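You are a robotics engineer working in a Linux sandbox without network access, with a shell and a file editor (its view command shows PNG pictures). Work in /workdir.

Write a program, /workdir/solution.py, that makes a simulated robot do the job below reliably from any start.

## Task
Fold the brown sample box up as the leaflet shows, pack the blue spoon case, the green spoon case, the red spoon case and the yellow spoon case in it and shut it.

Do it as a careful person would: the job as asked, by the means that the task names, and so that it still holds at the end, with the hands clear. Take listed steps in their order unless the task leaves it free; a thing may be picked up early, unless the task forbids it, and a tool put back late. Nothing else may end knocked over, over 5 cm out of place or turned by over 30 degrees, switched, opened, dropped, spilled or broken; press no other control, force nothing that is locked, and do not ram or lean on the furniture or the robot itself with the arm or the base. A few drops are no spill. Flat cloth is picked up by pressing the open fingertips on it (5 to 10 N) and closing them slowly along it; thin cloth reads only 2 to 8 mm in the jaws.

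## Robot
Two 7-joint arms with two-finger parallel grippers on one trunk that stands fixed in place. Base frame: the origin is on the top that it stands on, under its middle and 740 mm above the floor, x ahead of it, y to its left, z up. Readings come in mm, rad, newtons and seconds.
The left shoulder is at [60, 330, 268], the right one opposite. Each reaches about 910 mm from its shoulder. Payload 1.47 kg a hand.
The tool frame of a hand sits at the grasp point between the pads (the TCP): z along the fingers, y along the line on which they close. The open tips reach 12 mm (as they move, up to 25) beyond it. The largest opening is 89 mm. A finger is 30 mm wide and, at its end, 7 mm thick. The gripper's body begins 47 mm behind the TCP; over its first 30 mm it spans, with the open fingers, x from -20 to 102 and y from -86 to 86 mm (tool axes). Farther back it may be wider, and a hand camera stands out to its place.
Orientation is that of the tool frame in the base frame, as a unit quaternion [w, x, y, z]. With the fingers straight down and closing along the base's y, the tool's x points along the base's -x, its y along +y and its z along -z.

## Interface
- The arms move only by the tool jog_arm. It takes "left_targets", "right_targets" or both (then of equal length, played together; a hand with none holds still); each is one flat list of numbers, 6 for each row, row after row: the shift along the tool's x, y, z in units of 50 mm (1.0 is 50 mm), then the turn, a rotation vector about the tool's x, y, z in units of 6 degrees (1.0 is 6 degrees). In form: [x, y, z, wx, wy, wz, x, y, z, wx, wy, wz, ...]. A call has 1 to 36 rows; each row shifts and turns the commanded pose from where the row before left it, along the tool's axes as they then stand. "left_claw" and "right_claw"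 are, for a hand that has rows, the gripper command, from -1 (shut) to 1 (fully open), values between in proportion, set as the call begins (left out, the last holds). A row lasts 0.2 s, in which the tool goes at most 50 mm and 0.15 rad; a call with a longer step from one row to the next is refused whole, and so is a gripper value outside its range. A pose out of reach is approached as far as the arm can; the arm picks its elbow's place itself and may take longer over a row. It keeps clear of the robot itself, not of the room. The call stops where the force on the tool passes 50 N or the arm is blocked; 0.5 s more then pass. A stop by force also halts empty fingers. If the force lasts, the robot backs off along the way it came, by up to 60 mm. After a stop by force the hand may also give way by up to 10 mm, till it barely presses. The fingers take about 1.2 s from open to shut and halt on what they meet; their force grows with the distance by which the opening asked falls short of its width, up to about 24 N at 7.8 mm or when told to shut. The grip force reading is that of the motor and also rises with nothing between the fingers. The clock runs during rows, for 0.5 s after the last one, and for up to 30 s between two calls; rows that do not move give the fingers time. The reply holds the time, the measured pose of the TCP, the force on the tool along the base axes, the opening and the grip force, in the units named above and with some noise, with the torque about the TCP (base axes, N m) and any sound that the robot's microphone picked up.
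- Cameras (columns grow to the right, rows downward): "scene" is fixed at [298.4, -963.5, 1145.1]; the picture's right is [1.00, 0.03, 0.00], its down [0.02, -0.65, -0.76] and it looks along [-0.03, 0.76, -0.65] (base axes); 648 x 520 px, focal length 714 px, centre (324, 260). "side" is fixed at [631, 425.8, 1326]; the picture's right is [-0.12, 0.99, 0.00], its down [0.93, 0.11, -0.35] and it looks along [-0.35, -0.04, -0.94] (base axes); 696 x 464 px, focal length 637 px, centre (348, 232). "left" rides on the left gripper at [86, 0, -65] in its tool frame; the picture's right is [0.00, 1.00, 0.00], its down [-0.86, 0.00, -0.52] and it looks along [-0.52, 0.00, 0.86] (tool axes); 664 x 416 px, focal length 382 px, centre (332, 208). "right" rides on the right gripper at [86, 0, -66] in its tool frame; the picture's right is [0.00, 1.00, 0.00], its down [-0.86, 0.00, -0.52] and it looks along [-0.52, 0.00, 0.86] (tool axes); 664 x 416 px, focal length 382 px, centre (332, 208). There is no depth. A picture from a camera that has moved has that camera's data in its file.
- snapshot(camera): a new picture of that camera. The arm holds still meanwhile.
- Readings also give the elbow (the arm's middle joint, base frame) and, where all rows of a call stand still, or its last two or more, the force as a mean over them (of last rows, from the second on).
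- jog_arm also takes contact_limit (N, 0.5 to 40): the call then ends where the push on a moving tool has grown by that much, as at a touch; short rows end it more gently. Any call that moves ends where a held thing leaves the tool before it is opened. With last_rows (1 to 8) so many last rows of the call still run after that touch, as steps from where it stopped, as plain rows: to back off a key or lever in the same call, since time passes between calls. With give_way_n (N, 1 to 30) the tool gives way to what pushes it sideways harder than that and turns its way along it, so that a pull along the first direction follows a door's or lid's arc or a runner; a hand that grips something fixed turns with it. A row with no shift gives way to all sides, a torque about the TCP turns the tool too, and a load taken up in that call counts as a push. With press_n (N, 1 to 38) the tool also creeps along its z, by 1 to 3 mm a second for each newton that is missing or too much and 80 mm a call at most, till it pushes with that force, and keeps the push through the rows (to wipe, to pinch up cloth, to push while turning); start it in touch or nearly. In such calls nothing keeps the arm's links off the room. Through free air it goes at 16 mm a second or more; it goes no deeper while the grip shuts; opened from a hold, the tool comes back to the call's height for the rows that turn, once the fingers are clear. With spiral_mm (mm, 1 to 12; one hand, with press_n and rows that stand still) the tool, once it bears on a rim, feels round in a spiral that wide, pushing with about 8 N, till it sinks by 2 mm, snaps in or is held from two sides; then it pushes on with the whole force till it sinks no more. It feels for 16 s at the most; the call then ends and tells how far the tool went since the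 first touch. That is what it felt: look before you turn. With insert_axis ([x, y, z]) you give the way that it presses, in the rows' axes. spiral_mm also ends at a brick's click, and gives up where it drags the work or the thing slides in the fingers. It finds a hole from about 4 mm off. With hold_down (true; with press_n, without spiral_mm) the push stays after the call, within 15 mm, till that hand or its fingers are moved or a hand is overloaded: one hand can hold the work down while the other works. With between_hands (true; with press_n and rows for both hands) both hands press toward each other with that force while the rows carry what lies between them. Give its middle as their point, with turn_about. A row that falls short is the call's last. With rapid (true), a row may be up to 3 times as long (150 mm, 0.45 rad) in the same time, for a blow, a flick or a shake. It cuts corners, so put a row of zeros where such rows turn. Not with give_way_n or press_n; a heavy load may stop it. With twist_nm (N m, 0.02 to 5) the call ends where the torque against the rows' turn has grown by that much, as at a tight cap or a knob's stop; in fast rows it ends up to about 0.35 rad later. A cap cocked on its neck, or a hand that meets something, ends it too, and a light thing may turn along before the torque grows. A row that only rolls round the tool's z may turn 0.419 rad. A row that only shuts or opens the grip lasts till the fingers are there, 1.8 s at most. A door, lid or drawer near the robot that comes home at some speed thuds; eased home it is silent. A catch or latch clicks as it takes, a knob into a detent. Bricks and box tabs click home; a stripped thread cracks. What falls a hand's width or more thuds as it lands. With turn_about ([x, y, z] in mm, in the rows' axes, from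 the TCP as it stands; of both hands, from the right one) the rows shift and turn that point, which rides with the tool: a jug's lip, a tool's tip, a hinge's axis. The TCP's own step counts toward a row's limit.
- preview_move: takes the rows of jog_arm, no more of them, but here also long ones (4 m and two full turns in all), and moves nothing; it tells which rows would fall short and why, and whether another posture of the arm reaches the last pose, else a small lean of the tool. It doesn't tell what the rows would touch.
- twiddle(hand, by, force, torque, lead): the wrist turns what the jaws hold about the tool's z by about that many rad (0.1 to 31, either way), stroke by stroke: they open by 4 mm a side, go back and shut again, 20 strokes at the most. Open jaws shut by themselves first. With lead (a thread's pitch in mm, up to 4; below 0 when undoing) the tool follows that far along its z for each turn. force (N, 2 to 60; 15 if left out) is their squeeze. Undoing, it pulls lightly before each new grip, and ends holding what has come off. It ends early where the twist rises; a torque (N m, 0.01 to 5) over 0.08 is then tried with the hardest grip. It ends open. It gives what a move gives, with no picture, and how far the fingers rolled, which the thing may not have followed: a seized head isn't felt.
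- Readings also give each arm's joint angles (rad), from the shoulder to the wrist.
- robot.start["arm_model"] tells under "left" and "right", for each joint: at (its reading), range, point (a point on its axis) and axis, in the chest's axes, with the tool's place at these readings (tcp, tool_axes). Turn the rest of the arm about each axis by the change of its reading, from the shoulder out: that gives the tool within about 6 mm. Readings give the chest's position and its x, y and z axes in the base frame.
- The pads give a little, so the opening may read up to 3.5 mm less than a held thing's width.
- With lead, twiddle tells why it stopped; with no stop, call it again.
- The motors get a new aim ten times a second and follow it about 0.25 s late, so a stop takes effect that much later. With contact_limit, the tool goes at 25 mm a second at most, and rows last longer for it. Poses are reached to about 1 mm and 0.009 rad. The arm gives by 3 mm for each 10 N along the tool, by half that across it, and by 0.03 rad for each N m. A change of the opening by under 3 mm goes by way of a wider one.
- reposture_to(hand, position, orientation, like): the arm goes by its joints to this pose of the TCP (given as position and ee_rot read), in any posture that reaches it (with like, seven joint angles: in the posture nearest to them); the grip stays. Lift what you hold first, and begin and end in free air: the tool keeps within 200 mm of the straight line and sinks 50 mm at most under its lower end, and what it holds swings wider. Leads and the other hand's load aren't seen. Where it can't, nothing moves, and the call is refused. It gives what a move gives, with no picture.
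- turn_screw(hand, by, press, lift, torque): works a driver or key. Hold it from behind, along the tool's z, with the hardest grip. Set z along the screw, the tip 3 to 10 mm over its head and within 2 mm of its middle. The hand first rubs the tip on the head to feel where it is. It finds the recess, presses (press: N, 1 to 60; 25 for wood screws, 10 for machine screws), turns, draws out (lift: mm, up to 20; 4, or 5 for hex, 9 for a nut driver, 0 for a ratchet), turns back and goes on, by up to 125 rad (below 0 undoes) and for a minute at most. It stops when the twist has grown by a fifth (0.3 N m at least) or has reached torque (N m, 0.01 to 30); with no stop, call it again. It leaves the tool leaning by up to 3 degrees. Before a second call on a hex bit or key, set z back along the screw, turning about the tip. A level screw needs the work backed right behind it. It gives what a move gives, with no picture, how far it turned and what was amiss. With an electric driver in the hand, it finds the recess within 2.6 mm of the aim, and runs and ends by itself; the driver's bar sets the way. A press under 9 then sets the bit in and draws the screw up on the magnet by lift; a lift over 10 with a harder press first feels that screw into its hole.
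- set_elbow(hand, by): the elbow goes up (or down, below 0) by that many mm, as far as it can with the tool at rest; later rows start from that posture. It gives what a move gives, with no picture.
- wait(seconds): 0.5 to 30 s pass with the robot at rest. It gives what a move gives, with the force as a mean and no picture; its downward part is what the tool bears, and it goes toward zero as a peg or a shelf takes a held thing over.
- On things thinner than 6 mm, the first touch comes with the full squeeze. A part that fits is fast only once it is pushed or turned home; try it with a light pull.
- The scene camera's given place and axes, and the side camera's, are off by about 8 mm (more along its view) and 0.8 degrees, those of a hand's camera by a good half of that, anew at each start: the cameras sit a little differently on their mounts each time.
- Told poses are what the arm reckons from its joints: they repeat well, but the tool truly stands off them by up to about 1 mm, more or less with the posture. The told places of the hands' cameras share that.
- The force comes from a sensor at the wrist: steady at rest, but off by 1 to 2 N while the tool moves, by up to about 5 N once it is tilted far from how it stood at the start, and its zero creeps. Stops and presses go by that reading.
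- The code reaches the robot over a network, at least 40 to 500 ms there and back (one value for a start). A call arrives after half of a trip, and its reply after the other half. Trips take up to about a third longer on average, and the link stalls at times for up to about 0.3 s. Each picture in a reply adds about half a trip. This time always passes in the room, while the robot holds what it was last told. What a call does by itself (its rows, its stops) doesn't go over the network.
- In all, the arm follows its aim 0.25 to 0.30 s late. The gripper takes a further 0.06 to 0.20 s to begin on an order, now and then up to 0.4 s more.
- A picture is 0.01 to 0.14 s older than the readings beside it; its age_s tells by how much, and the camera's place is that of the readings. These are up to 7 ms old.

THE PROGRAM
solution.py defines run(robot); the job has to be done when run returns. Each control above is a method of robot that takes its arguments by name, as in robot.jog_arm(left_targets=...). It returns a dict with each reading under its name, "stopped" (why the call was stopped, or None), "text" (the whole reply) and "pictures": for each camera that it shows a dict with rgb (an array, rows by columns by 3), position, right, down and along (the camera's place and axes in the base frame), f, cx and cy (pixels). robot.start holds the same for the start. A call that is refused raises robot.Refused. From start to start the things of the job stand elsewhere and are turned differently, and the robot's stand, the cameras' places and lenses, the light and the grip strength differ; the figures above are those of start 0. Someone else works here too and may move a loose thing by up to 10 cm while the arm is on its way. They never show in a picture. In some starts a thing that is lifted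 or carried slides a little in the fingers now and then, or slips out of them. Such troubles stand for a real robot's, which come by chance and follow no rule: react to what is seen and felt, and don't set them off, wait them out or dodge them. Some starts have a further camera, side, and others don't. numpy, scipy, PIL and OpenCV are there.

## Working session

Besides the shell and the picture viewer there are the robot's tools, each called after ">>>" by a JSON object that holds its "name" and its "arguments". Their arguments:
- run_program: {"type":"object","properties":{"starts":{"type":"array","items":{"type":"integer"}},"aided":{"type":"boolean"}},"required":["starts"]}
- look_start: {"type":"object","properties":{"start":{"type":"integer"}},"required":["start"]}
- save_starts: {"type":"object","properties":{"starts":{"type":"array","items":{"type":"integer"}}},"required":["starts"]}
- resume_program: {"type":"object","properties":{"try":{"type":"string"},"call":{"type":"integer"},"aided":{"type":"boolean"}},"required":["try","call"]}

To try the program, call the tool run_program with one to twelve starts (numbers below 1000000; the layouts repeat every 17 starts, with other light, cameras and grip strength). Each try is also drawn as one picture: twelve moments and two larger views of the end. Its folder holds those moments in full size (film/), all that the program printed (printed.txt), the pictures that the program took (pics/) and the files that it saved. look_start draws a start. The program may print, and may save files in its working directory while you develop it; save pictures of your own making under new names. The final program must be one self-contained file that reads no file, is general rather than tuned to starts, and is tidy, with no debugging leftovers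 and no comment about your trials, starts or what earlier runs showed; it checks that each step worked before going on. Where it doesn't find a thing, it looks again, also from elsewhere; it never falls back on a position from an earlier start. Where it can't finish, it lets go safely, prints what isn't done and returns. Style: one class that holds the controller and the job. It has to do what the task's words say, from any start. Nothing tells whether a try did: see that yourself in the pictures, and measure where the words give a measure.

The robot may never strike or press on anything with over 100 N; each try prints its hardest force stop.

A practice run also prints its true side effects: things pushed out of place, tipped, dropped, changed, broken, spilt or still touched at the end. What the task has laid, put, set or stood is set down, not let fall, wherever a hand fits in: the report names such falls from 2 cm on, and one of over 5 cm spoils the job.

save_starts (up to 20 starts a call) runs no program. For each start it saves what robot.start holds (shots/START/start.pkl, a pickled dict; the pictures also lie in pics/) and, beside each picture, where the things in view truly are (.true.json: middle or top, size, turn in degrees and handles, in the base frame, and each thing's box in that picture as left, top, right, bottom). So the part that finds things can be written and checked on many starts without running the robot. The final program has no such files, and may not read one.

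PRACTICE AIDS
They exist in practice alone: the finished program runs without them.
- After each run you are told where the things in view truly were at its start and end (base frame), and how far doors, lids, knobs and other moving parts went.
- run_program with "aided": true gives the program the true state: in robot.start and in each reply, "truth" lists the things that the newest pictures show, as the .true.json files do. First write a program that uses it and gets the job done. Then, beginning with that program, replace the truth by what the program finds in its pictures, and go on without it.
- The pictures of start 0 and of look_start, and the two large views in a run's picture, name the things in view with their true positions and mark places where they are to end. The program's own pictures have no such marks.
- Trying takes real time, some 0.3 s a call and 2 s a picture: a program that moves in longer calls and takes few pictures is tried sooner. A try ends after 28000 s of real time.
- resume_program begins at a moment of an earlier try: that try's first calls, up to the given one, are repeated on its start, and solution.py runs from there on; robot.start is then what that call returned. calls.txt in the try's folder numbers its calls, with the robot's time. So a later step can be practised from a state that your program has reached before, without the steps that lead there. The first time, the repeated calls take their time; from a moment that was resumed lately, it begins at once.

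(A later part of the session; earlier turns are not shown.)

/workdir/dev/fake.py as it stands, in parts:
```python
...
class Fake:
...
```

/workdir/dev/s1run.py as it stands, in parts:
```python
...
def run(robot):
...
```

```bash
cd /workdir; ls src dev; head -c 700 shots/3/pics/000_scene.true.json
```

```text
dev:
base.py
e1.py
e10.py
e11.py
e12.py
e13.py
e14.py
e15.py
e16.py
e17.py
e18.py
e19.py
e2.py
e20.py
e21.py
e22.py
e23.py
e3.py
e4.py
e5.py
e6.py
e7.py
e8.py
e9.py
fake.py
model.py
ops.py
ortho.py
s1.py
s1run.py
t1.py

src:
a_head.py
b_util.py
c_motion.py
{"time_s": 0.0, "things": [{"name": "brown sample box", "centre": [166.0, -41.0, 2.0], "size": [183.0, 133.0, 3.0], "yaw": 117.0, "tilt": 0, "foot_top_z": [0.0, 3.0], "box": [266, 304, 370, 402]}, {"name": "blue spoon case", "centre": [252.0, 225.0, 14.0], "size": [62.0, 36.0, 19.0], "yaw": 89.0, "tilt": 0, "foot_top_z": [4.0, 23.0], "box": [422, 239, 456, 273]}, {"name": "brown sample box inside", "top": [164.0, -42.0, 3.0], "size": [156.0, 96.0], "yaw": 117.0}, {"name": "green spoon case", "centre": [259.0, 323.0, 14.0], "size": [62.0, 36.0, 19.0], "yaw": 84.0, "tilt": 0, "foot_top_z": [4.0, 23.0], "box": [444, 212, 478, 242]}, {"name": "red spoon case", "centre": [178.0, 231.0, 14.0], "si
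```

```bash
cd /workdir; ls; ls src dev runs | head -120; cat src/a_head.py src/b_util.py
```

```text
dev
montage.py
pics
runs
shots
solution.py
src
start0
v
dev:
base.py
e1.py
e10.py
e11.py
e12.py
e13.py
e14.py
e15.py
e16.py
e17.py
e18.py
e19.py
e2.py
e20.py
e21.py
e22.py
e23.py
e3.py
e4.py
e5.py
e6.py
e7.py
e8.py
e9.py
fake.py
model.py
ops.py
ortho.py
s1.py
s1run.py
t1.py

runs:
002_start9
003_start10
004_start10
005_start10
006_start10
007_start10
008_start10
009_start10
010_start10
011_start10
012_start10
013_start10
014_start10
015_start10
016_start10
017_start10
018_start10
019_start10
020_start10
021_start10
022_start10
023_start10
024_start10
025_start10
026_start10
027_start10
028_start10
029_start10
030_start10
031_start10
032_start10
033_start10
034_start10
035_start10
036_start10
037_start10
038_start10

src:
a_head.py
b_util.py
c_motion.py
"""Fold the sample box, pack the four spoon cases and shut the lid.

Lengths are in mm and angles in degrees.  The box frame has its origin under the middle of the
box's floor, u toward the front wall, v to the left of u and z up.  A pose is (TCP, tool axes).
"""
import itertools

import cv2
import numpy as np
from scipy import ndimage
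from scipy.optimize import least_squares
from scipy.spatial import ConvexHull, cKDTree
from scipy.spatial.transform import Rotation

HANDS = ('left', 'right')
OTHER = {'left': 'right', 'right': 'left'}
U, V, UP = np.eye(3)

# The arm: links, and the wrist's place behind and beside the TCP.
UPPER_ARM, FOREARM, FOREARM_KINK, WRIST_BACK, WRIST_ASIDE = 297.7, 351.2, 12.7, 247.0, 76.0
FOOT_RADIUS = 66.0
POLE_RADIUS, POLE_FOOT_RADIUS, POLE_FOOT_TOP = 45.0, 85.0, 100.0
# The hand as balls in the tool frame: x, y, z, radius, and the share of the opening added to y.
HAND = np.array([[0, s * y, z, r, s * k] for s in (1, -1) for y, z, r, k in
                 ((3, 11, 13, .5), (5, -10, 16, .5), (22, -40, 23, .42), (13, -78, 38, 0), (13, -112, 38, 0))]
                + [[-40, 0, -102, 25, 0], [52, 0, -108, 20, 0], [92, 0, -82, 27, 0],
                   [0, 0, -158, 43, 0], [0, 0, -203, 45, 0], [0, 0, -247, 48, 0]], float)
CAMERA_PLACE, CAMERA_TILT = np.array([86.0, 0.0, -65.0]), 31.2
FULL_GAP = 88.8


def sin(angle):
    return np.sin(np.radians(angle))


def cos(angle):
    return np.cos(np.radians(angle))


def wrap(angle, period=360.0):
    return (angle + period / 2) % period - period / 2


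def unit(vector):
    vector = np.asarray(vector, float)
    return vector / np.maximum(np.linalg.norm(vector, axis=-1, keepdims=True), 1e-9)


def dot(a, b):
    return (a * b).sum(-1)


def bearing(vector):
    return np.degrees(np.arctan2(vector[..., 1], vector[..., 0]))


def heading(angle):
    return np.array([cos(angle), sin(angle), 0.0])


def yaw(angle):
    c, s = cos(angle), sin(angle)
    return np.array([[c, -s, 0], [s, c, 0], [0, 0, 1]])


def axes(fingers, camera):
    """Tool axes from the way the fingers point and the side that the camera is on."""
    z = unit(fingers)
    x = unit(camera - z * np.dot(camera, z))
    return np.column_stack([x, np.cross(z, x), z])


def leaning(toward, angle):
    """The way the fingers point when the hand's body leans toward a level direction."""
    return -np.asarray(toward, float) * sin(angle) - UP * cos(angle)


def finger_reach(gap):
    """How far the fingertips stand beyond the TCP at an opening."""
    return np.sqrt(55.0 ** 2 - (gap / 2 - 9.6) ** 2) - 29.85


def tip_pose(point, fingers, camera, gap=0.0):
    """The pose that puts the middle between the fingertips at a point."""
    turn = axes(fingers, camera)
    return np.asarray(point, float) - turn[:, 2] * finger_reach(gap), turn


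def raised(pose, by):
    return pose[0] + UP * by, pose[1]


def placed(place, pose):
    """A pose given in the box frame, in the base frame, for a box at place = (x, y, angle)."""
    turn = yaw(place[2])
    return turn @ pose[0] + [place[0], place[1], 0], turn @ pose[1]


def spread(place, points):
    """Points given in the box frame, in the base frame."""
    return np.asarray(points, float) @ yaw(place[2]).T + [place[0], place[1], 0]


def stack(poses):
    return np.array([pose[0] for pose in poses]), np.array([pose[1] for pose in poses])
```

```bash
cd /workdir; cat src/c_motion.py; echo ------; cat dev/s1.py; echo ------; cat dev/s1run.py; echo -----; cat dev/fake.py
```

```text
    # ------------------------------------------------------------------ moving the arms

    def pose(self, hand):
        w, x, y, z = self.last[hand + '_ee_rot']
        return np.array(self.last[hand + '_position'], float), Rotation.from_quat([x, y, z, w]).as_matrix()

    def gap(self, hand):
        return self.last[hand + '_finger_gap']

    def force(self, hand):
        """The force on the tool since it was last tared, in the base frame."""
        return np.array(self.last[hand + '_ft_force'], float) - self.zero[hand]

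    def tare(self, hand):
        self.zero[hand] = np.array(self.last[hand + '_ft_force'], float)

    def rows(self, hand, poses, step):
        """Rows that lead the commanded pose through these poses."""
        point, turn = self.aim[hand]
        rows = []
        for goal, goal_turn in poses:
            twist = Rotation.from_matrix(turn.T @ goal_turn).as_rotvec()
            count = max(1, int(np.ceil(max(np.linalg.norm(goal - point) / step, np.linalg.norm(twist) / .14))))
            part = Rotation.from_rotvec(twist / count).as_matrix()
            for _ in range(count):
                rows.append([*(turn.T @ (goal - point) / count / 50), *(np.degrees(twist) / count / 6)])
                turn = turn @ part
            point, turn = goal, goal_turn
        return rows

    def jog(self, paths, step=45.0, gaps=None, rest=0, slack=6.0, limit=None):
        """Move hands through lists of poses; a hand without any keeps its aim, and so its push."""
        rows = {hand: self.rows(hand, paths.get(hand, ()), step) for hand in HANDS}
        count = max(map(len, rows.values())) + rest
        extra = {hand + '_claw': float(np.clip(2 * gap / FULL_GAP - 1, -1, 1)) for hand, gap in (gaps or {}).items()}
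        if limit:
            extra['contact_limit'] = limit
        for first in range(0, count, 36):
            span = range(first, min(count, first + 36))
            targets = {hand + '_targets': [float(x) for i in span for x in (own[i] if i < len(own) else [0] * 6)]
                       for hand, own in rows.items()}
            self.last = self.robot.jog_arm(**targets, **extra)
            if self.last['stopped']:
                self.aim = {hand: self.pose(hand) for hand in HANDS}
                raise RuntimeError('the move ended early: %s' % self.last['stopped'])
        for hand, path in paths.items():
            self.aim[hand] = path[-1]
            short = np.linalg.norm(self.pose(hand)[0] - path[-1][0])
            if short > slack:
                self.aim[hand] = self.pose(hand)
                raise RuntimeError('the %s hand stayed %.0f mm short of its aim' % (hand, short))

    def go(self, hand, poses, gap=None, **options):
        self.jog({hand: list(poses)}, gaps=None if gap is None else {hand: gap}, **options)

    def shift(self, hand, by, **options):
        self.go(hand, [(self.aim[hand][0] + by, self.aim[hand][1])], **options)

    def grip(self, hand, gap):
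        self.go(hand, [self.aim[hand]], gap=gap, rest=2, slack=12)

    # ------------------------------------------------------------------ reach and clearance

    def posture(self, hand, points, turns):
        """Wrist, elbow, the last joint's angle and the margin of reach for stacked poses."""
        shoulder = self.shoulder[hand]
        fingers = turns[:, :, 2]
        back = points - fingers * WRIST_BACK
        outward = unit((back - shoulder) * [1, 1, 0])
        aside = unit(outward - fingers * dot(outward, fingers)[:, None])
        for _ in range(4):
            wrist = back - aside * WRIST_ASIDE
            span = np.linalg.norm(wrist - shoulder, axis=1)
            level = unit((wrist - shoulder) * [1, 1, 0])
            corner = (UPPER_ARM ** 2 + span ** 2 - FOREARM ** 2) / (2 * UPPER_ARM * span)
            rise = np.arcsin((wrist - shoulder)[:, 2] / span) + np.arccos(np.clip(corner, -1, 1))
            elbow = shoulder + UPPER_ARM * (level * np.cos(rise)[:, None] + UP * np.sin(rise)[:, None])
            fall = np.arctan2((wrist - elbow)[:, 2], dot(wrist - elbow, level)) - np.radians(FOREARM_KINK)
            forearm = level * np.cos(fall)[:, None] + UP * np.sin(fall)[:, None]
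            across = forearm - fingers * dot(forearm, fingers)[:, None]
            bend = dot(across, aside)
            aside = unit(aside + .7 * unit(across) * np.sign(bend)[:, None])
        roll = np.degrees(np.arctan2(dot(aside, turns[:, :, 1]), dot(aside, turns[:, :, 0])))
        margin = np.min([span - 160, 632 - span, 2 * (168 - abs(roll)), 250 * (bend - .12),
                         dot(wrist - shoulder, outward) - 60], axis=0)
        return wrist, elbow, roll, margin

    def body(self, hand, poses, gap):
        """The arm as balls for each pose (hand first), and the margin of reach at each."""
        points, turns = stack(poses)
        wrist, elbow, _, margin = self.posture(hand, points, turns)
        local = HAND[:, :3] + np.outer(HAND[:, 4], V) * gap
        shoulder = self.shoulder[hand]
        links = [wrist + (elbow - wrist) * t for t in (0, .25, .5, .75, 1)] + [(elbow + shoulder) / 2]
        centres = np.concatenate([points[:, None] + local @ turns.transpose(0, 2, 1), np.stack(links, 1)], 1)
        return centres, np.r_[HAND[:, 3], 62, 62, 62, 65, 75, 70], margin

    def room(self, hand, poses, gap=0.0):
        """For each pose, the least of the margin of reach and the clearance from all that is fixed."""
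        centres, radii, margin = self.body(hand, poses, gap)
        count = len(HAND)
        pole = np.where(centres[..., 2] - radii < POLE_FOOT_TOP, POLE_FOOT_RADIUS, POLE_RADIUS)
        clear = [margin, (np.linalg.norm(centres[..., :2], axis=2) - pole - radii).min(1)]
        for shoulder in self.shoulder.values():
            off = np.linalg.norm(centres[:, :count, :2] - shoulder[:2], axis=2)
            clear.append((off - FOOT_RADIUS - radii[:count]).min(1))
        if self.solids is not None:
            off = self.solids.query(centres, distance_upper_bound=200)[0]
            clear.append((off - radii).min(1) - 5)
        return np.min(clear, axis=0)

    def apart(self, hand, poses, gap, other_poses, other_gap):
        """The clearance between the arms, for each of one's poses against each of the other's."""
        mine, radii, _ = self.body(hand, poses, gap)
        theirs, _, _ = self.body(OTHER[hand], other_poses, other_gap)
        a, b = mine.reshape(-1, 3), theirs.reshape(-1, 3)
        square = dot(a, a)[:, None] + dot(b, b) - 2 * a @ b.T
        off = np.sqrt(np.maximum(square, 0)).reshape(len(mine), len(radii), len(theirs), len(radii))
        return (off - radii[:, None, None] - radii).min(axis=(1, 3))

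    # ------------------------------------------------------------------ travelling

    def sweep(self, hand, start, goal, height, bulge):
        """A way up, round the arm's foot and down that keeps the last joint inside its range."""
        shoulder = self.shoulder[hand] * [1, 1, 0]
        ends = []
        for point, turn in (start, goal):
            top = np.r_[point[:2], max(point[2], height)]
            angle = bearing(top - turn[:, 2] * WRIST_BACK - shoulder)
            local = yaw(-angle) @ turn
            roll = self.posture(hand, top[None], turn[None])[2][0]
            spin = roll + wrap(bearing(self.upright(local)[:, 0]) - roll)
            ends.append(np.r_[angle, spin, yaw(-angle) @ (top - shoulder), local[:, 2]])
        change = ends[1] - ends[0]
        count = int(max(abs(change[0]) / 5, abs(change[0] + change[1]) / 7.5, np.linalg.norm(change[2:5]) / 35,
                        np.linalg.norm(change[5:]) / .12, abs(bulge) / 12)) + 1
        way = []
        for t in np.linspace(0, 1, count + 1):
            now = ends[0] + change * t
            fingers = unit(now[5:])
            lean = Rotation.align_vectors([fingers], [-UP])[0].as_matrix()
            way.append((shoulder + yaw(now[0]) @ (now[2:5] + U * bulge * np.sin(np.pi * t)),
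                        yaw(now[0]) @ lean @ axes(-UP, heading(now[1]))))
        return way + [goal]

    @staticmethod
    def upright(turn):
        """Tool axes with the lean taken out."""
        return Rotation.align_vectors([-UP], [turn[:, 2]])[0].as_matrix() @ turn

    def route(self, hand, start, goal, other):
        """A free way between two poses with the other arm at rest, or None."""
        gap, other_gap = self.gap(hand), self.gap(OTHER[hand])
        floor = min(0, self.room(hand, [start, goal], gap).min() - 3)
        near = min(12, self.apart(hand, [start, goal], gap, [other], other_gap).min() - 3)
        for extra, bulge in itertools.product((0, 70, 160, 260), (0, 50, -50, 110, -110, -200)):
            way = self.sweep(hand, start, goal, self.travel_height + extra, bulge)
            probe = way + [((a[0] + b[0]) / 2, a[1]) for a, b in ((start, way[0]), (way[-2], goal))]
            if self.room(hand, probe, gap).min() >= floor and self.apart(hand, probe, gap, [other], other_gap).min() >= near:
                return way
        return None

    def rest_pose(self, hand):
        """Where an arm waits out of the other's way."""
        side = np.sign(self.shoulder[hand][1])
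        poses = [(self.shoulder[hand] * [1, 1, 0] + heading(side * angle) * 250 + UP * height,
                  axes(-UP, heading(side * (angle + 60))))
                 for height in (230, 380) for angle in (15, 45, 0)]
        return poses[int(np.argmax(np.minimum(self.room(hand, poses, FULL_GAP), 25)))]

    def travel(self, goals):
        """Bring one or both hands to their poses through free air, the one giving way to the other."""
        rests = [(hand, self.rest_pose(hand)) for hand in HANDS]
        for before in ([], rests[:1], rests[1:], rests, rests[::-1]):
            for order in itertools.permutations(goals.items()):
                at, legs = dict(self.aim), []
                for hand, goal in before + list(order):
                    crowded = self.apart(hand, [goal], self.gap(hand), [at[OTHER[hand]]], self.gap(OTHER[hand]))
                    way = None if crowded[0, 0] < 0 else self.route(hand, at[hand], goal, at[OTHER[hand]])
                    if way is None:
                        break
                    legs.append((hand, way))
                    at[hand] = goal
                else:
                    for hand, way in legs:
                        self.go(hand, way)
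                    return
        raise RuntimeError('there is no free way for the arms')
------


class Job:
    def __init__(self, robot):
        self.robot, self.last = robot, robot.start
        self.shoulder = {h: np.array([60., 330. if h == 'left' else -330., 268.]) for h in HANDS}
        self.aim = {hand: self.pose(hand) for hand in HANDS}
        self.zero = {hand: np.zeros(3) for hand in HANDS}
        self.solids, self.travel_height = None, 380.0
------

def look_pose(c,ang,tilt):
    h=heading(ang); R=axes(leaning(-h,tilt),h); return np.array(c,float)-R@CAMERA_PLACE,R
def run(robot):
    import pickle,time
    np.set_printoptions(precision=2,suppress=True,linewidth=200)
    j=Job(robot); P=[]; T={}
    def snap(h,tag):
        o=robot.snapshot(camera=h); p=dict(o['pictures'][h]); p.update(hand=h,tag=tag,pose={k:j.pose(k) for k in HANDS},elbow={k:j.last[k+'_elbow'] for k in HANDS},q={k:j.last[k+'_joint angles'] for k in HANDS},gap={k:j.gap(k) for k in HANDS}); P.append(p)
        for t in o['truth']: T[t['name']]=t
        w,e,r,m=j.posture(h,*stack([j.pose(h)]))
        print(h,tag,'t',o['time_s'],'real',round(time.time())%10000,'elbow',e[0]-j.last[h+'_elbow'],'roll',r,m,np.array(j.last[h+'_joint angles']))
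    try:
        j.jog({h:[(np.r_[j.aim[h][0][:2],400.],j.aim[h][1])] for h in HANDS},gaps={h:0 for h in HANDS})
        for y in (500,170):
            j.travel({h:look_pose((285,s*y,560),-90*s,CAMERA_TILT) for h,s in zip(HANDS,(1,-1))})
            for h in HANDS: snap(h,'a')
            j.jog({h:[(j.aim[h][0]-U*60,j.aim[h][1])] for h in HANDS})
            for h in HANDS: snap(h,'b')
        t=T['brown sample box']; c=np.array([*t['centre'][:2],0.])
        j.travel_height=330
        for h in HANDS:
            opts=[(a,look_pose(c+heading(a)*150+UP*z,a,0)) for z in (380,) for a in range(0,360,15)]
            room=j.room(h,[o[1] for o in opts]); ok=[o for o,r in zip(opts,room) if r>10]
            A,B=max(itertools.combinations(ok,2),key=lambda p:abs(wrap(p[0][0]-p[1][0])))
            for o in (A,B):
                j.travel({h:o[1]}); snap(h,'c')
    finally:
        pickle.dump((P,T),open('survey.pkl','wb'))
-----
import numpy as np, pickle
from scipy.spatial.transform import Rotation as Rot
class Fake:
    class Refused(Exception): pass
    def __init__(s,n):
        s.start=pickle.load(open(f'shots/{n}/start.pkl','rb')); s.last=dict(s.start); s.t=0; s.n=n; s.P={}; s.calls=0
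        for h in ('left','right'):
            w,x,y,z=s.start[h+'_ee_rot']; s.P[h]=[np.array(s.start[h+'_position'],float),Rot.from_quat([x,y,z,w]).as_matrix()]
    def jog_arm(s,**k):
        s.calls+=1
        for h in ('left','right'):
            r=np.array(k.get(h+'_targets',[])).reshape(-1,6); p,R=s.P[h]
            for a in r:
                assert np.linalg.norm(a[:3])<=1 and np.linalg.norm(np.radians(a[3:]*6))<=.15
                p=p+R@a[:3]*50; R=R@Rot.from_rotvec(np.radians(a[3:]*6)).as_matrix()
            s.P[h]=[p,R]; q=Rot.from_matrix(R).as_quat(); s.last=dict(s.last); s.last[h+'_position']=list(p); s.last[h+'_ee_rot']=[q[3],*q[:3]]
            if h+'_claw' in k: s.last[h+'_finger_gap']=(k[h+'_claw']+1)*44.4
        s.t+=len(r)*.2+.8; s.last['time_s']=s.t; return s.last
    def snapshot(s,camera):
        import json,glob
        T=[t for f in glob.glob(f'shots/{s.n}/pics/*.true.json') for t in json.load(open(f))]
        return dict(s.last,truth=T)
```

```bash
cd /workdir; sed -i "s/for t in json.load(open(f))\]/for t in json.load(open(f))['things']]/" dev/fake.py
sed -i "s/return dict(s.last,truth=T)/return dict(s.last,truth=T,pictures={camera:{}})/" dev/fake.py
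cat src/a_head.py src/b_util.py dev/s1.py src/c_motion.py dev/s1run.py > solution.py
cat > dev/dry.py <<'E'
import sys,io,contextlib,time,traceback
sys.path.insert(0,'.'); sys.path.insert(0,'dev')
import solution, fake
for n in range(17):
    f=fake.Fake(n); t=time.time()
    try:
        with contextlib.redirect_stdout(io.StringIO()): solution.run(f)
        print(n,'ok',round(f.t),f.calls,round(time.time()-t,1))
    except Exception as e:
        print(n,'ERR',round(f.t),repr(e)); traceback.print_exc(limit=-2)
E
python dev/dry.py; cat dev/base.py dev/ops.py
```

```text
0 ok 56 14 0.1
1 ok 57 13 0.1
2 ERR 26 ValueError('max() iterable argument is empty')
3 ok 55 13 0.1
4 ok 66 15 0.3
5 ok 56 14 0.1
6 ok 56 14 0.1
7 ok 55 13 0.1
8 ERR 27 ValueError('max() iterable argument is empty')
9 ERR 26 ValueError('max() iterable argument is empty')
10 ok 56 14 0.1
11 ok 56 14 0.1
12 ok 51 13 0.1
13 ok 55 14 0.1
14 ok 58 14 0.1
15 ok 50 13 0.1
16 ok 56 14 0.1
import numpy as np, cv2, time
from scipy.spatial.transform import Rotation as Rot, Slerp
from PIL import Image
np.set_printoptions(precision=1, suppress=True, linewidth=200)

def unit(v):
    v=np.asarray(v,float); return v/np.linalg.norm(v)
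def quat_R(q): return Rot.from_quat([q[1],q[2],q[3],q[0]]).as_matrix()
def R_quat(R):
    q=Rot.from_matrix(R).as_quat(); return [float(q[3]),float(q[0]),float(q[1]),float(q[2])]
def rot(axis,deg): return Rot.from_rotvec(unit(axis)*np.radians(deg)).as_matrix()
def frame(z,x):
    z=unit(z); x=np.asarray(x,float); x=unit(x-z*(x@z)); return np.column_stack([x,np.cross(z,x),z])
DOWN=np.array([[-1.,0,0],[0,1,0],[0,0,-1]])
class B:
    def __init__(s,robot):
        s.r=robot; s.last=robot.start; s.model=robot.start.get('arm_model') or MODEL; s.cmd={h:s.pose(h) for h in ('left','right')}
    def pose(s,h): return np.array(s.last[h+'_position'],float), quat_R(s.last[h+'_ee_rot'])
    def F(s,h): return np.array(s.last[h+'_ft_force'])
    def W(s,u,v,z): return s.O+s.Rb@[u,v,0]+[0,0,z]
    def tip(s,pt,z,x,L=24.3,dy=0,dx=0):
        R=s.Rb@frame(z,x); return s.W(*pt)-R@[dx,dy,L],R
    def rows(s,h,wps,step=45,turn=0.14):
        p,R=s.cmd[h]; out=[]
        for q,Q in wps:
            q=np.asarray(q,float); Q=R if Q is None else Q
            rv=Rot.from_matrix(R.T@Q).as_rotvec()
            n=max(1,int(np.ceil(max(np.linalg.norm(q-p)/step,np.linalg.norm(rv)/turn))))
            d=(q-p)/n; dR=Rot.from_rotvec(rv/n).as_matrix()
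            for i in range(n):
                out.append(list(R.T@d/50)+list(np.degrees(rv/n)/6)); R=R@dR
            p=q;R=Q
        return out,(p,R)
    def go(s,h,wps,claw=None,step=45,turn=0.14,say=True,still=0,**kw):
        rows,end=s.rows(h,wps,step,turn); rows+=[[0]*6]*still
        while rows:
            a={h+'_targets':[float(x) for r in rows[:36] for x in r]}; rows=rows[36:]
            if claw is not None: a[h+'_claw']=claw
            o='left' if h=='right' else 'right'
            if getattr(s,'holder',None)==o: a[o+'_targets']=[0.]*len(a[h+'_targets'])
            s.last=s.r.jog_arm(**a,**kw)
            if s.last['stopped']: break
        s.cmd[h]=end
        o='left' if h=='right' else 'right'
        if getattr(s,'holder',None)!=o: s.cmd[o]=s.pose(o)
        if s.last['stopped'] or 'press_n' in kw or 'give_way_n' in kw: s.cmd[h]=s.pose(h)
        err=s.pose(h)[0]-end[0]
        if say or s.last['stopped']:
            print(h[0],s.Rb.T@(s.pose(h)[0]-s.O),'err',s.Rb.T@err,'F',s.Rb.T@s.F(h),'gap',s.last[h+'_finger_gap'],'H%.0f'%s.F(o)[2],(s.last['stopped'] or '')[:14])
        return s.last
    def rel(s,h,d,**kw):
        return s.go(h,[(s.cmd[h][0]+s.Rb@np.array(d,float),s.cmd[h][1])],**kw)
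    def claw(s,h,c,n=6): return s.go(h,[s.cmd[h]],claw=c,still=n)
    def snap(s,c,name=None):
        o=s.r.snapshot(camera=c); p=o['pictures'][c]
        if name: Image.fromarray(p['rgb']).save(name+'.png')
        return o
def sd(a): return np.sin(np.radians(a))
def cd(a): return np.cos(np.radians(a))
SH={'left front ear':'LFE','right front ear':'RFE','left back ear':'LBE','right back ear':'RBE','left side':'LS','right side':'RS','front wall':'FW','wall top':'WT','inner wall':'IW','back wall':'BW','lid':'LID','lid flap':'FL','left lid wing':'LW','right lid wing':'RW'}
def truth(b,cams=('scene',),tag=''):
    T={}
    for c in cams:
        o=b.r.snapshot(camera=c)
        for t in o['truth']: T[t['name']]=t
    bx=T.get('brown sample box')
    s=' '.join(f"{SH[n[17:]]}={t['now']:.0f}" for n,t in T.items() if 'now' in t and n[17:] in SH and abs(t['now'])>0.5)
    if bx:
        a=np.radians(bx['yaw']-90); b.O=np.array([bx['centre'][0],bx['centre'][1],0.]); b.Rb=rot([0,0,1],bx['yaw']-90)
        print('  T',tag,bx['centre'],bx['yaw'],'tilt',bx['tilt'],s)
    b.T=T
    return T
def tipz(gap): return -30.7+np.sqrt(55.**2-(gap/2-9.6)**2)+0.85
def cl(gap): return float(np.clip(gap/44.4-1,-1,1))
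def skew(a): return np.array([[0,-a[2],a[1]],[a[2],0,-a[0]],[-a[1],a[0],0]])
def rotvec(R):
    v=np.array([R[2,1]-R[1,2],R[0,2]-R[2,0],R[1,0]-R[0,1]])/2; s=np.linalg.norm(v); c=(np.trace(R)-1)/2
    if s<1e-6: return v if c>0 else Rot.from_matrix(R).as_rotvec()
    return v*np.arctan2(s,c)/s
class Arm:
    def __init__(s,m,chest):
        s.at=np.array(m['at']); s.lo,s.hi=np.array(m['range']).T
        s.pt=np.array(m['point'])+chest; s.ax=np.array([unit(a) for a in m['axis']])
        s.tcp=np.array(m['tcp'])+chest; s.R=Rot.from_matrix(np.array(m['tool_axes']).T).as_matrix()
        s.K=[skew(a) for a in s.ax]; s.K2=[k@k for k in s.K]; s.sg=s.ax[0,2]
    def fk(s,q):
        R=np.eye(3); t=np.zeros(3); P=np.empty((7,3)); A=np.empty((7,3))
        for i,d in enumerate(q-s.at):
            P[i]=R@s.pt[i]+t; A[i]=R@s.ax[i]
            R=R@(np.eye(3)+np.sin(d)*s.K[i]+(1-np.cos(d))*s.K2[i]); t=P[i]-R@s.pt[i]
        return R@s.tcp+t,R@s.R,P,A
    def ik(s,p,R,q,iters=60):
        q=np.array(q,float)
        for _ in range(iters):
            c,C,P,A=s.fk(q); e=np.r_[(p-c)/300,rotvec(R@C.T)]
            if np.abs(e).max()<1e-3: return q
            J=np.vstack([np.cross(A,c-P).T/300,A.T]); Ji=J.T@np.linalg.inv(J@J.T+1e-3*np.eye(6))
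            d=Ji@e; d*=min(1,.4/np.abs(d).max()); q=q+d
            q[6]=(q[6]+np.pi)%(2*np.pi)-np.pi
            q[:6]=np.clip(q[:6],s.lo[:6]+.02,s.hi[:6]-.02)
        return None
    def solve(s,p,R):
        w=p-R[:,2]*200-s.pt[0]
        return s.ik(p,R,[s.sg*np.arctan2(w[1],w[0]),0,0,2.2,0,1.0,0])
def transit(b,h,p,R,high=170,**kw):
    if not hasattr(b,'arm'): b.arm={k:Arm(b.model[k],np.array([0,0,268.])) for k in ('left','right')}
    A=b.arm[h]; p0,R0=b.cmd[h]; q0=np.array(b.last[h+'_joint angles'])
    a=np.r_[p0[:2],max(p0[2],high)]; e=np.r_[p[:2],max(p[2],high)]
    qa=A.ik(a,R0,q0); qe=A.solve(e,R)

    n=int(np.abs(qe-qa).max()/.1)+1
    wps=[(a,R0)]
    for t in np.arange(1,n)/n:
        c,C,_,_=A.fk(qa+t*(qe-qa)); c[2]=max(c[2],min(a[2],e[2])); wps.append((c,C))
    b.go(h,wps+[(e,R),(p,R)],**kw)

MODEL={'left': {'at': [-1.50465, -0.26459, -0.0391, 1.98601, -0.0103, 1.41895, 1.60169], 'range': [[-3.05433, 3.05433], [-2.02458, 2.05949], [-3.05433, 3.05433], [-0.05236, 3.15905], [-3.05433, 3.05433], [-1.65806, 3.10669], [-3.05433, 3.05433]], 'point': [[60.0, 330.0, 0.0], [60.0, 330.0, 0.0], [54.9, 253.5, 282.8], [56.2, 304.2, 296.6], [65.9, 654.3, 321.8], [65.9, 654.3, 321.8], [68.2, 730.4, 224.8]], 'axis': [[0.0, 0.0, -1.0], [-0.9978, 0.066, 0.0], [0.0173, 0.261, -0.9652], [-0.9995, 0.0283, -0.0102], [-0.0295, -0.9882, 0.1501], [-0.9996, 0.0298, -0.0001], [-0.0001, -0.0012, 1.0]], 'slides': [False, False, False, False, False, False, False], 'tcp': [68.2, 730.6, 75.0], 'tool_axes': [[-1.0, -0.0011, -0.0001], [-0.0011, 1.0, 0.0012], [0.0001, 0.0012, -1.0]]}, 'right': {'at': [0.76899, 0.11606, 0.1199, 1.73486, -0.01396, 1.29067, -2.2499], 'range': [[-3.05433, 3.05433], [-2.02458, 2.05949], [-3.05433, 3.05433], [-0.05236, 3.15905], [-3.05433, 3.05433], [-1.65806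, 3.10669], [-3.05433, 3.05433]], 'point': [[60.0, -330.0, 0.0], [60.0, -330.0, 0.0], [84.4, -306.4, 291.1], [117.2, -265.9, 285.0], [338.2, 6.3, 265.1], [338.2, 6.3, 265.1], [386.0, 65.5, 168.2]], 'axis': [[0.0, 0.0, 1.0], [-0.6954, 0.7187, 0.0], [0.0832, 0.0805, 0.9933], [-0.7758, 0.6309, 0.0139], [0.6035, 0.7482, -0.2756], [-0.7783, 0.6279, 0.0004], [0.0003, 0.001, -1.0]], 'slides': [False, False, False, False, False, False, False], 'tcp': [386.0, 65.7, 18.4], 'tool_axes': [[-1.0, -0.0001, -0.0003], [-0.0001, 1.0, 0.001], [0.0003, 0.001, -1.0]]}}

def axis(b,h,d): return [float(x) for x in b.cmd[h][1].T@b.Rb@unit(d)]
def hold(b,h,n=25):
    p,R=b.cmd[h]; low=p[2]+R[2,2]*24.3-6.5*abs(R[2,1])-15*abs(R[2,0])
    b.rel(h,[0,0,5-low],say=False); b.holder=h; b.rel(h,[0,0,-3],step=.6,say=False); rehold(b,h,n)
def rehold(b,h,n=22):
    log=[]
    for i in range(10):
        f=b.F(h)[2]; log.append(f)
        if f>n-3: break
        b.rel(h,[0,0,-(1.5 if f<5 else 1 if f<11 else .5)],step=.5,say=False)
    print('hold',np.array(log),b.Rb.T@b.F(h))
def ang(b,n): return b.T.get('brown sample box '+n,{'now':0})['now']
D=[0,0,-1]
class Hinge:
    def __init__(s,b,c,out,L,x): s.b=b; s.c=np.array([c[0],c[1],0.]); s.o=np.array([out[0],out[1],0.]); s.L=L; s.x=x
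    def at(s,d,z,zdir=D): return s.b.tip(s.c+s.o*d+[0,0,z],zdir,s.x)
def lift(b,h,H,N,deg,steps=(8,10,12)):
    n=-H.o; L=H.L
    b.go(h,[H.at(L+12,30),H.at(L+12,3)],say=False)
    b.go(h,[H.at(L+12,-.6)],step=.8,say=False)
    for i in range(3):
        if b.F(h)[2]>1: break
        b.rel(h,[0,0,-.6],say=False)
    def push(): return -b.F(h)@b.Rb@n
    log=[b.F(h)[2]]
    b.rel(h,n*6.5,step=1,say=False)
    for i in range(7):
        log+=[push()]
        if push()>N-1.5: break
        b.rel(h,n*min(3,(N-push())/3),step=.5,say=False)
    print('pre',np.array(log),b.Rb.T@(b.pose(h)[0]-b.O),b.F(h)[2])
    a=0; log=[]
    def axial(a): return push()*cd(a)+b.F(h)[2]*sd(a)
    for da in steps:
        p,R=b.cmd[h]; c=b.Rb@(n*cd(a)-[0,0,sd(a)])*np.clip((N-axial(a))/4,-1.5,1.5)
        wps=[(p+c*(t-a)/da+b.Rb@(n*L*(cd(a)-cd(t))+[0,0,L*(sd(t)-sd(a))]),R) for t in np.linspace(a,a+da,6)[1:]]
        b.go(h,wps,say=False); a+=da; log+=[axial(a),push()*sd(a)-b.F(h)[2]*cd(a)]
        if axial(a)<1.5 or a>=deg: break
    print('lift',np.array(log))
    truth(b,(h,),'held')
    b.go(h,[(b.cmd[h][0]+b.Rb@(H.o*10+[0,0,10]),None),H.at(L+14,45)],say=False); truth(b,(h,))
def over(b,h,H,a0,a1=171,r=33):
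    L=H.L; m=L*sd(a0)
    P=[H.at(L+14,1),H.at(L*cd(a0)+6.5-2,1)]
    P+=[H.at(L*cd(a)+6.5-2,1+L*sd(a)-m) for a in np.linspace(a0,50,8)[1:]]
    P+=[H.at(L*cd(a)+8,min(r,1+L*sd(50)-m)) for a in (60,70,80)]
    P+=[H.at(r*cd(a)+1.5*sd(a)+6.5*(1 if a<150 else (180-a)/30),1.5+r*sd(a)-1.5*cd(a)) for a in np.linspace(90,a1,10)]
    b.go(h,P,step=6,still=1); truth(b,(h,),'held')
    b.rel(h,[0,0,65],step=15,say=False); truth(b,(h,),'free')
def ear(b,h,su,sv,x,a1=160,r=36):
    P=[]
    for a in np.linspace(-45,a1,18):
        c=np.array([r*cd(a),r*sd(a)]); nrm=np.array([sd(a),-cd(a)])
        c=c+nrm*(1.5+15*abs(nrm[0])+12*abs(nrm[1]))
        P.append((su*(63.5+c[0]),sv*(91.5-c[1])))
    b.go(h,[b.tip((*P[0],70),D,x),b.tip((*P[0],16),D,x)],say=False)
    b.go(h,[b.tip((*p,16),D,x) for p in P],still=1); truth(b,(h,),'held')
    b.go(h,[b.tip((*p,16),D,x) for p in P[-2:-10:-2]]+[b.tip((*P[-8],70),D,x)],say=False); truth(b,(h,),'free')
def unhold(b):
    h=b.holder; b.rel(h,[0,0,8],say=False); b.holder=None; b.cmd[h]=b.pose(h); b.rel(h,[0,0,70],say=False)Traceback (most recent call last):
  File "/workdir/dev/dry.py", line 7, in <module>
    with contextlib.redirect_stdout(io.StringIO()): solution.run(f)
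                                                    ~~~~~~~~~~~~^^^
  File "/workdir/solution.py", line 328, in run
    A,B=max(itertools.combinations(ok,2),key=lambda p:abs(wrap(p[0][0]-p[1][0])))
        ~~~^^^^^^^^^^^^^^^^^^^^^^^^^^^^^^^^^^^^^^^^^^^^^^^^^^^^^^^^^^^^^^^^^^^^^^
ValueError: max() iterable argument is empty
Traceback (most recent call last):
  File "/workdir/dev/dry.py", line 7, in <module>
    with contextlib.redirect_stdout(io.StringIO()): solution.run(f)
                                                    ~~~~~~~~~~~~^^^
  File "/workdir/solution.py", line 328, in run
    A,B=max(itertools.combinations(ok,2),key=lambda p:abs(wrap(p[0][0]-p[1][0])))
        ~~~^^^^^^^^^^^^^^^^^^^^^^^^^^^^^^^^^^^^^^^^^^^^^^^^^^^^^^^^^^^^^^^^^^^^^^
ValueError: max() iterable argument is empty
Traceback (most recent call last):
  File "/workdir/dev/dry.py", line 7, in <module>
    with contextlib.redirect_stdout(io.StringIO()): solution.run(f)
                                                    ~~~~~~~~~~~~^^^
  File "/workdir/solution.py", line 328, in run
    A,B=max(itertools.combinations(ok,2),key=lambda p:abs(wrap(p[0][0]-p[1][0])))
        ~~~^^^^^^^^^^^^^^^^^^^^^^^^^^^^^^^^^^^^^^^^^^^^^^^^^^^^^^^^^^^^^^^^^^^^^^
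ValueError: max() iterable argument is empty
```

```bash
cd /workdir; python - <<'E'
s=open('dev/s1run.py').read()
s=s.replace("            A,B=max(","            if len(ok)<2: continue\n            A,B=max(")
open('dev/s1run.py','w').write(s)
E
cat src/a_head.py src/b_util.py dev/s1.py src/c_motion.py dev/s1run.py > solution.py; python dev/dry.py | tr '\n' ';'
```

```text
0 ok 56 14 0.1;1 ok 57 13 0.1;2 ok 36 10 0.1;3 ok 55 13 0.1;4 ok 66 15 0.3;5 ok 56 14 0.1;6 ok 56 14 0.1;7 ok 55 13 0.1;8 ok 45 12 0.3;9 ok 46 12 0.3;10 ok 56 14 0.1;11 ok 56 14 0.1;12 ok 51 13 0.1;13 ok 55 14 0.1;14 ok 58 14 0.1;15 ok 50 13 0.1;16 ok 56 14 0.1;
```

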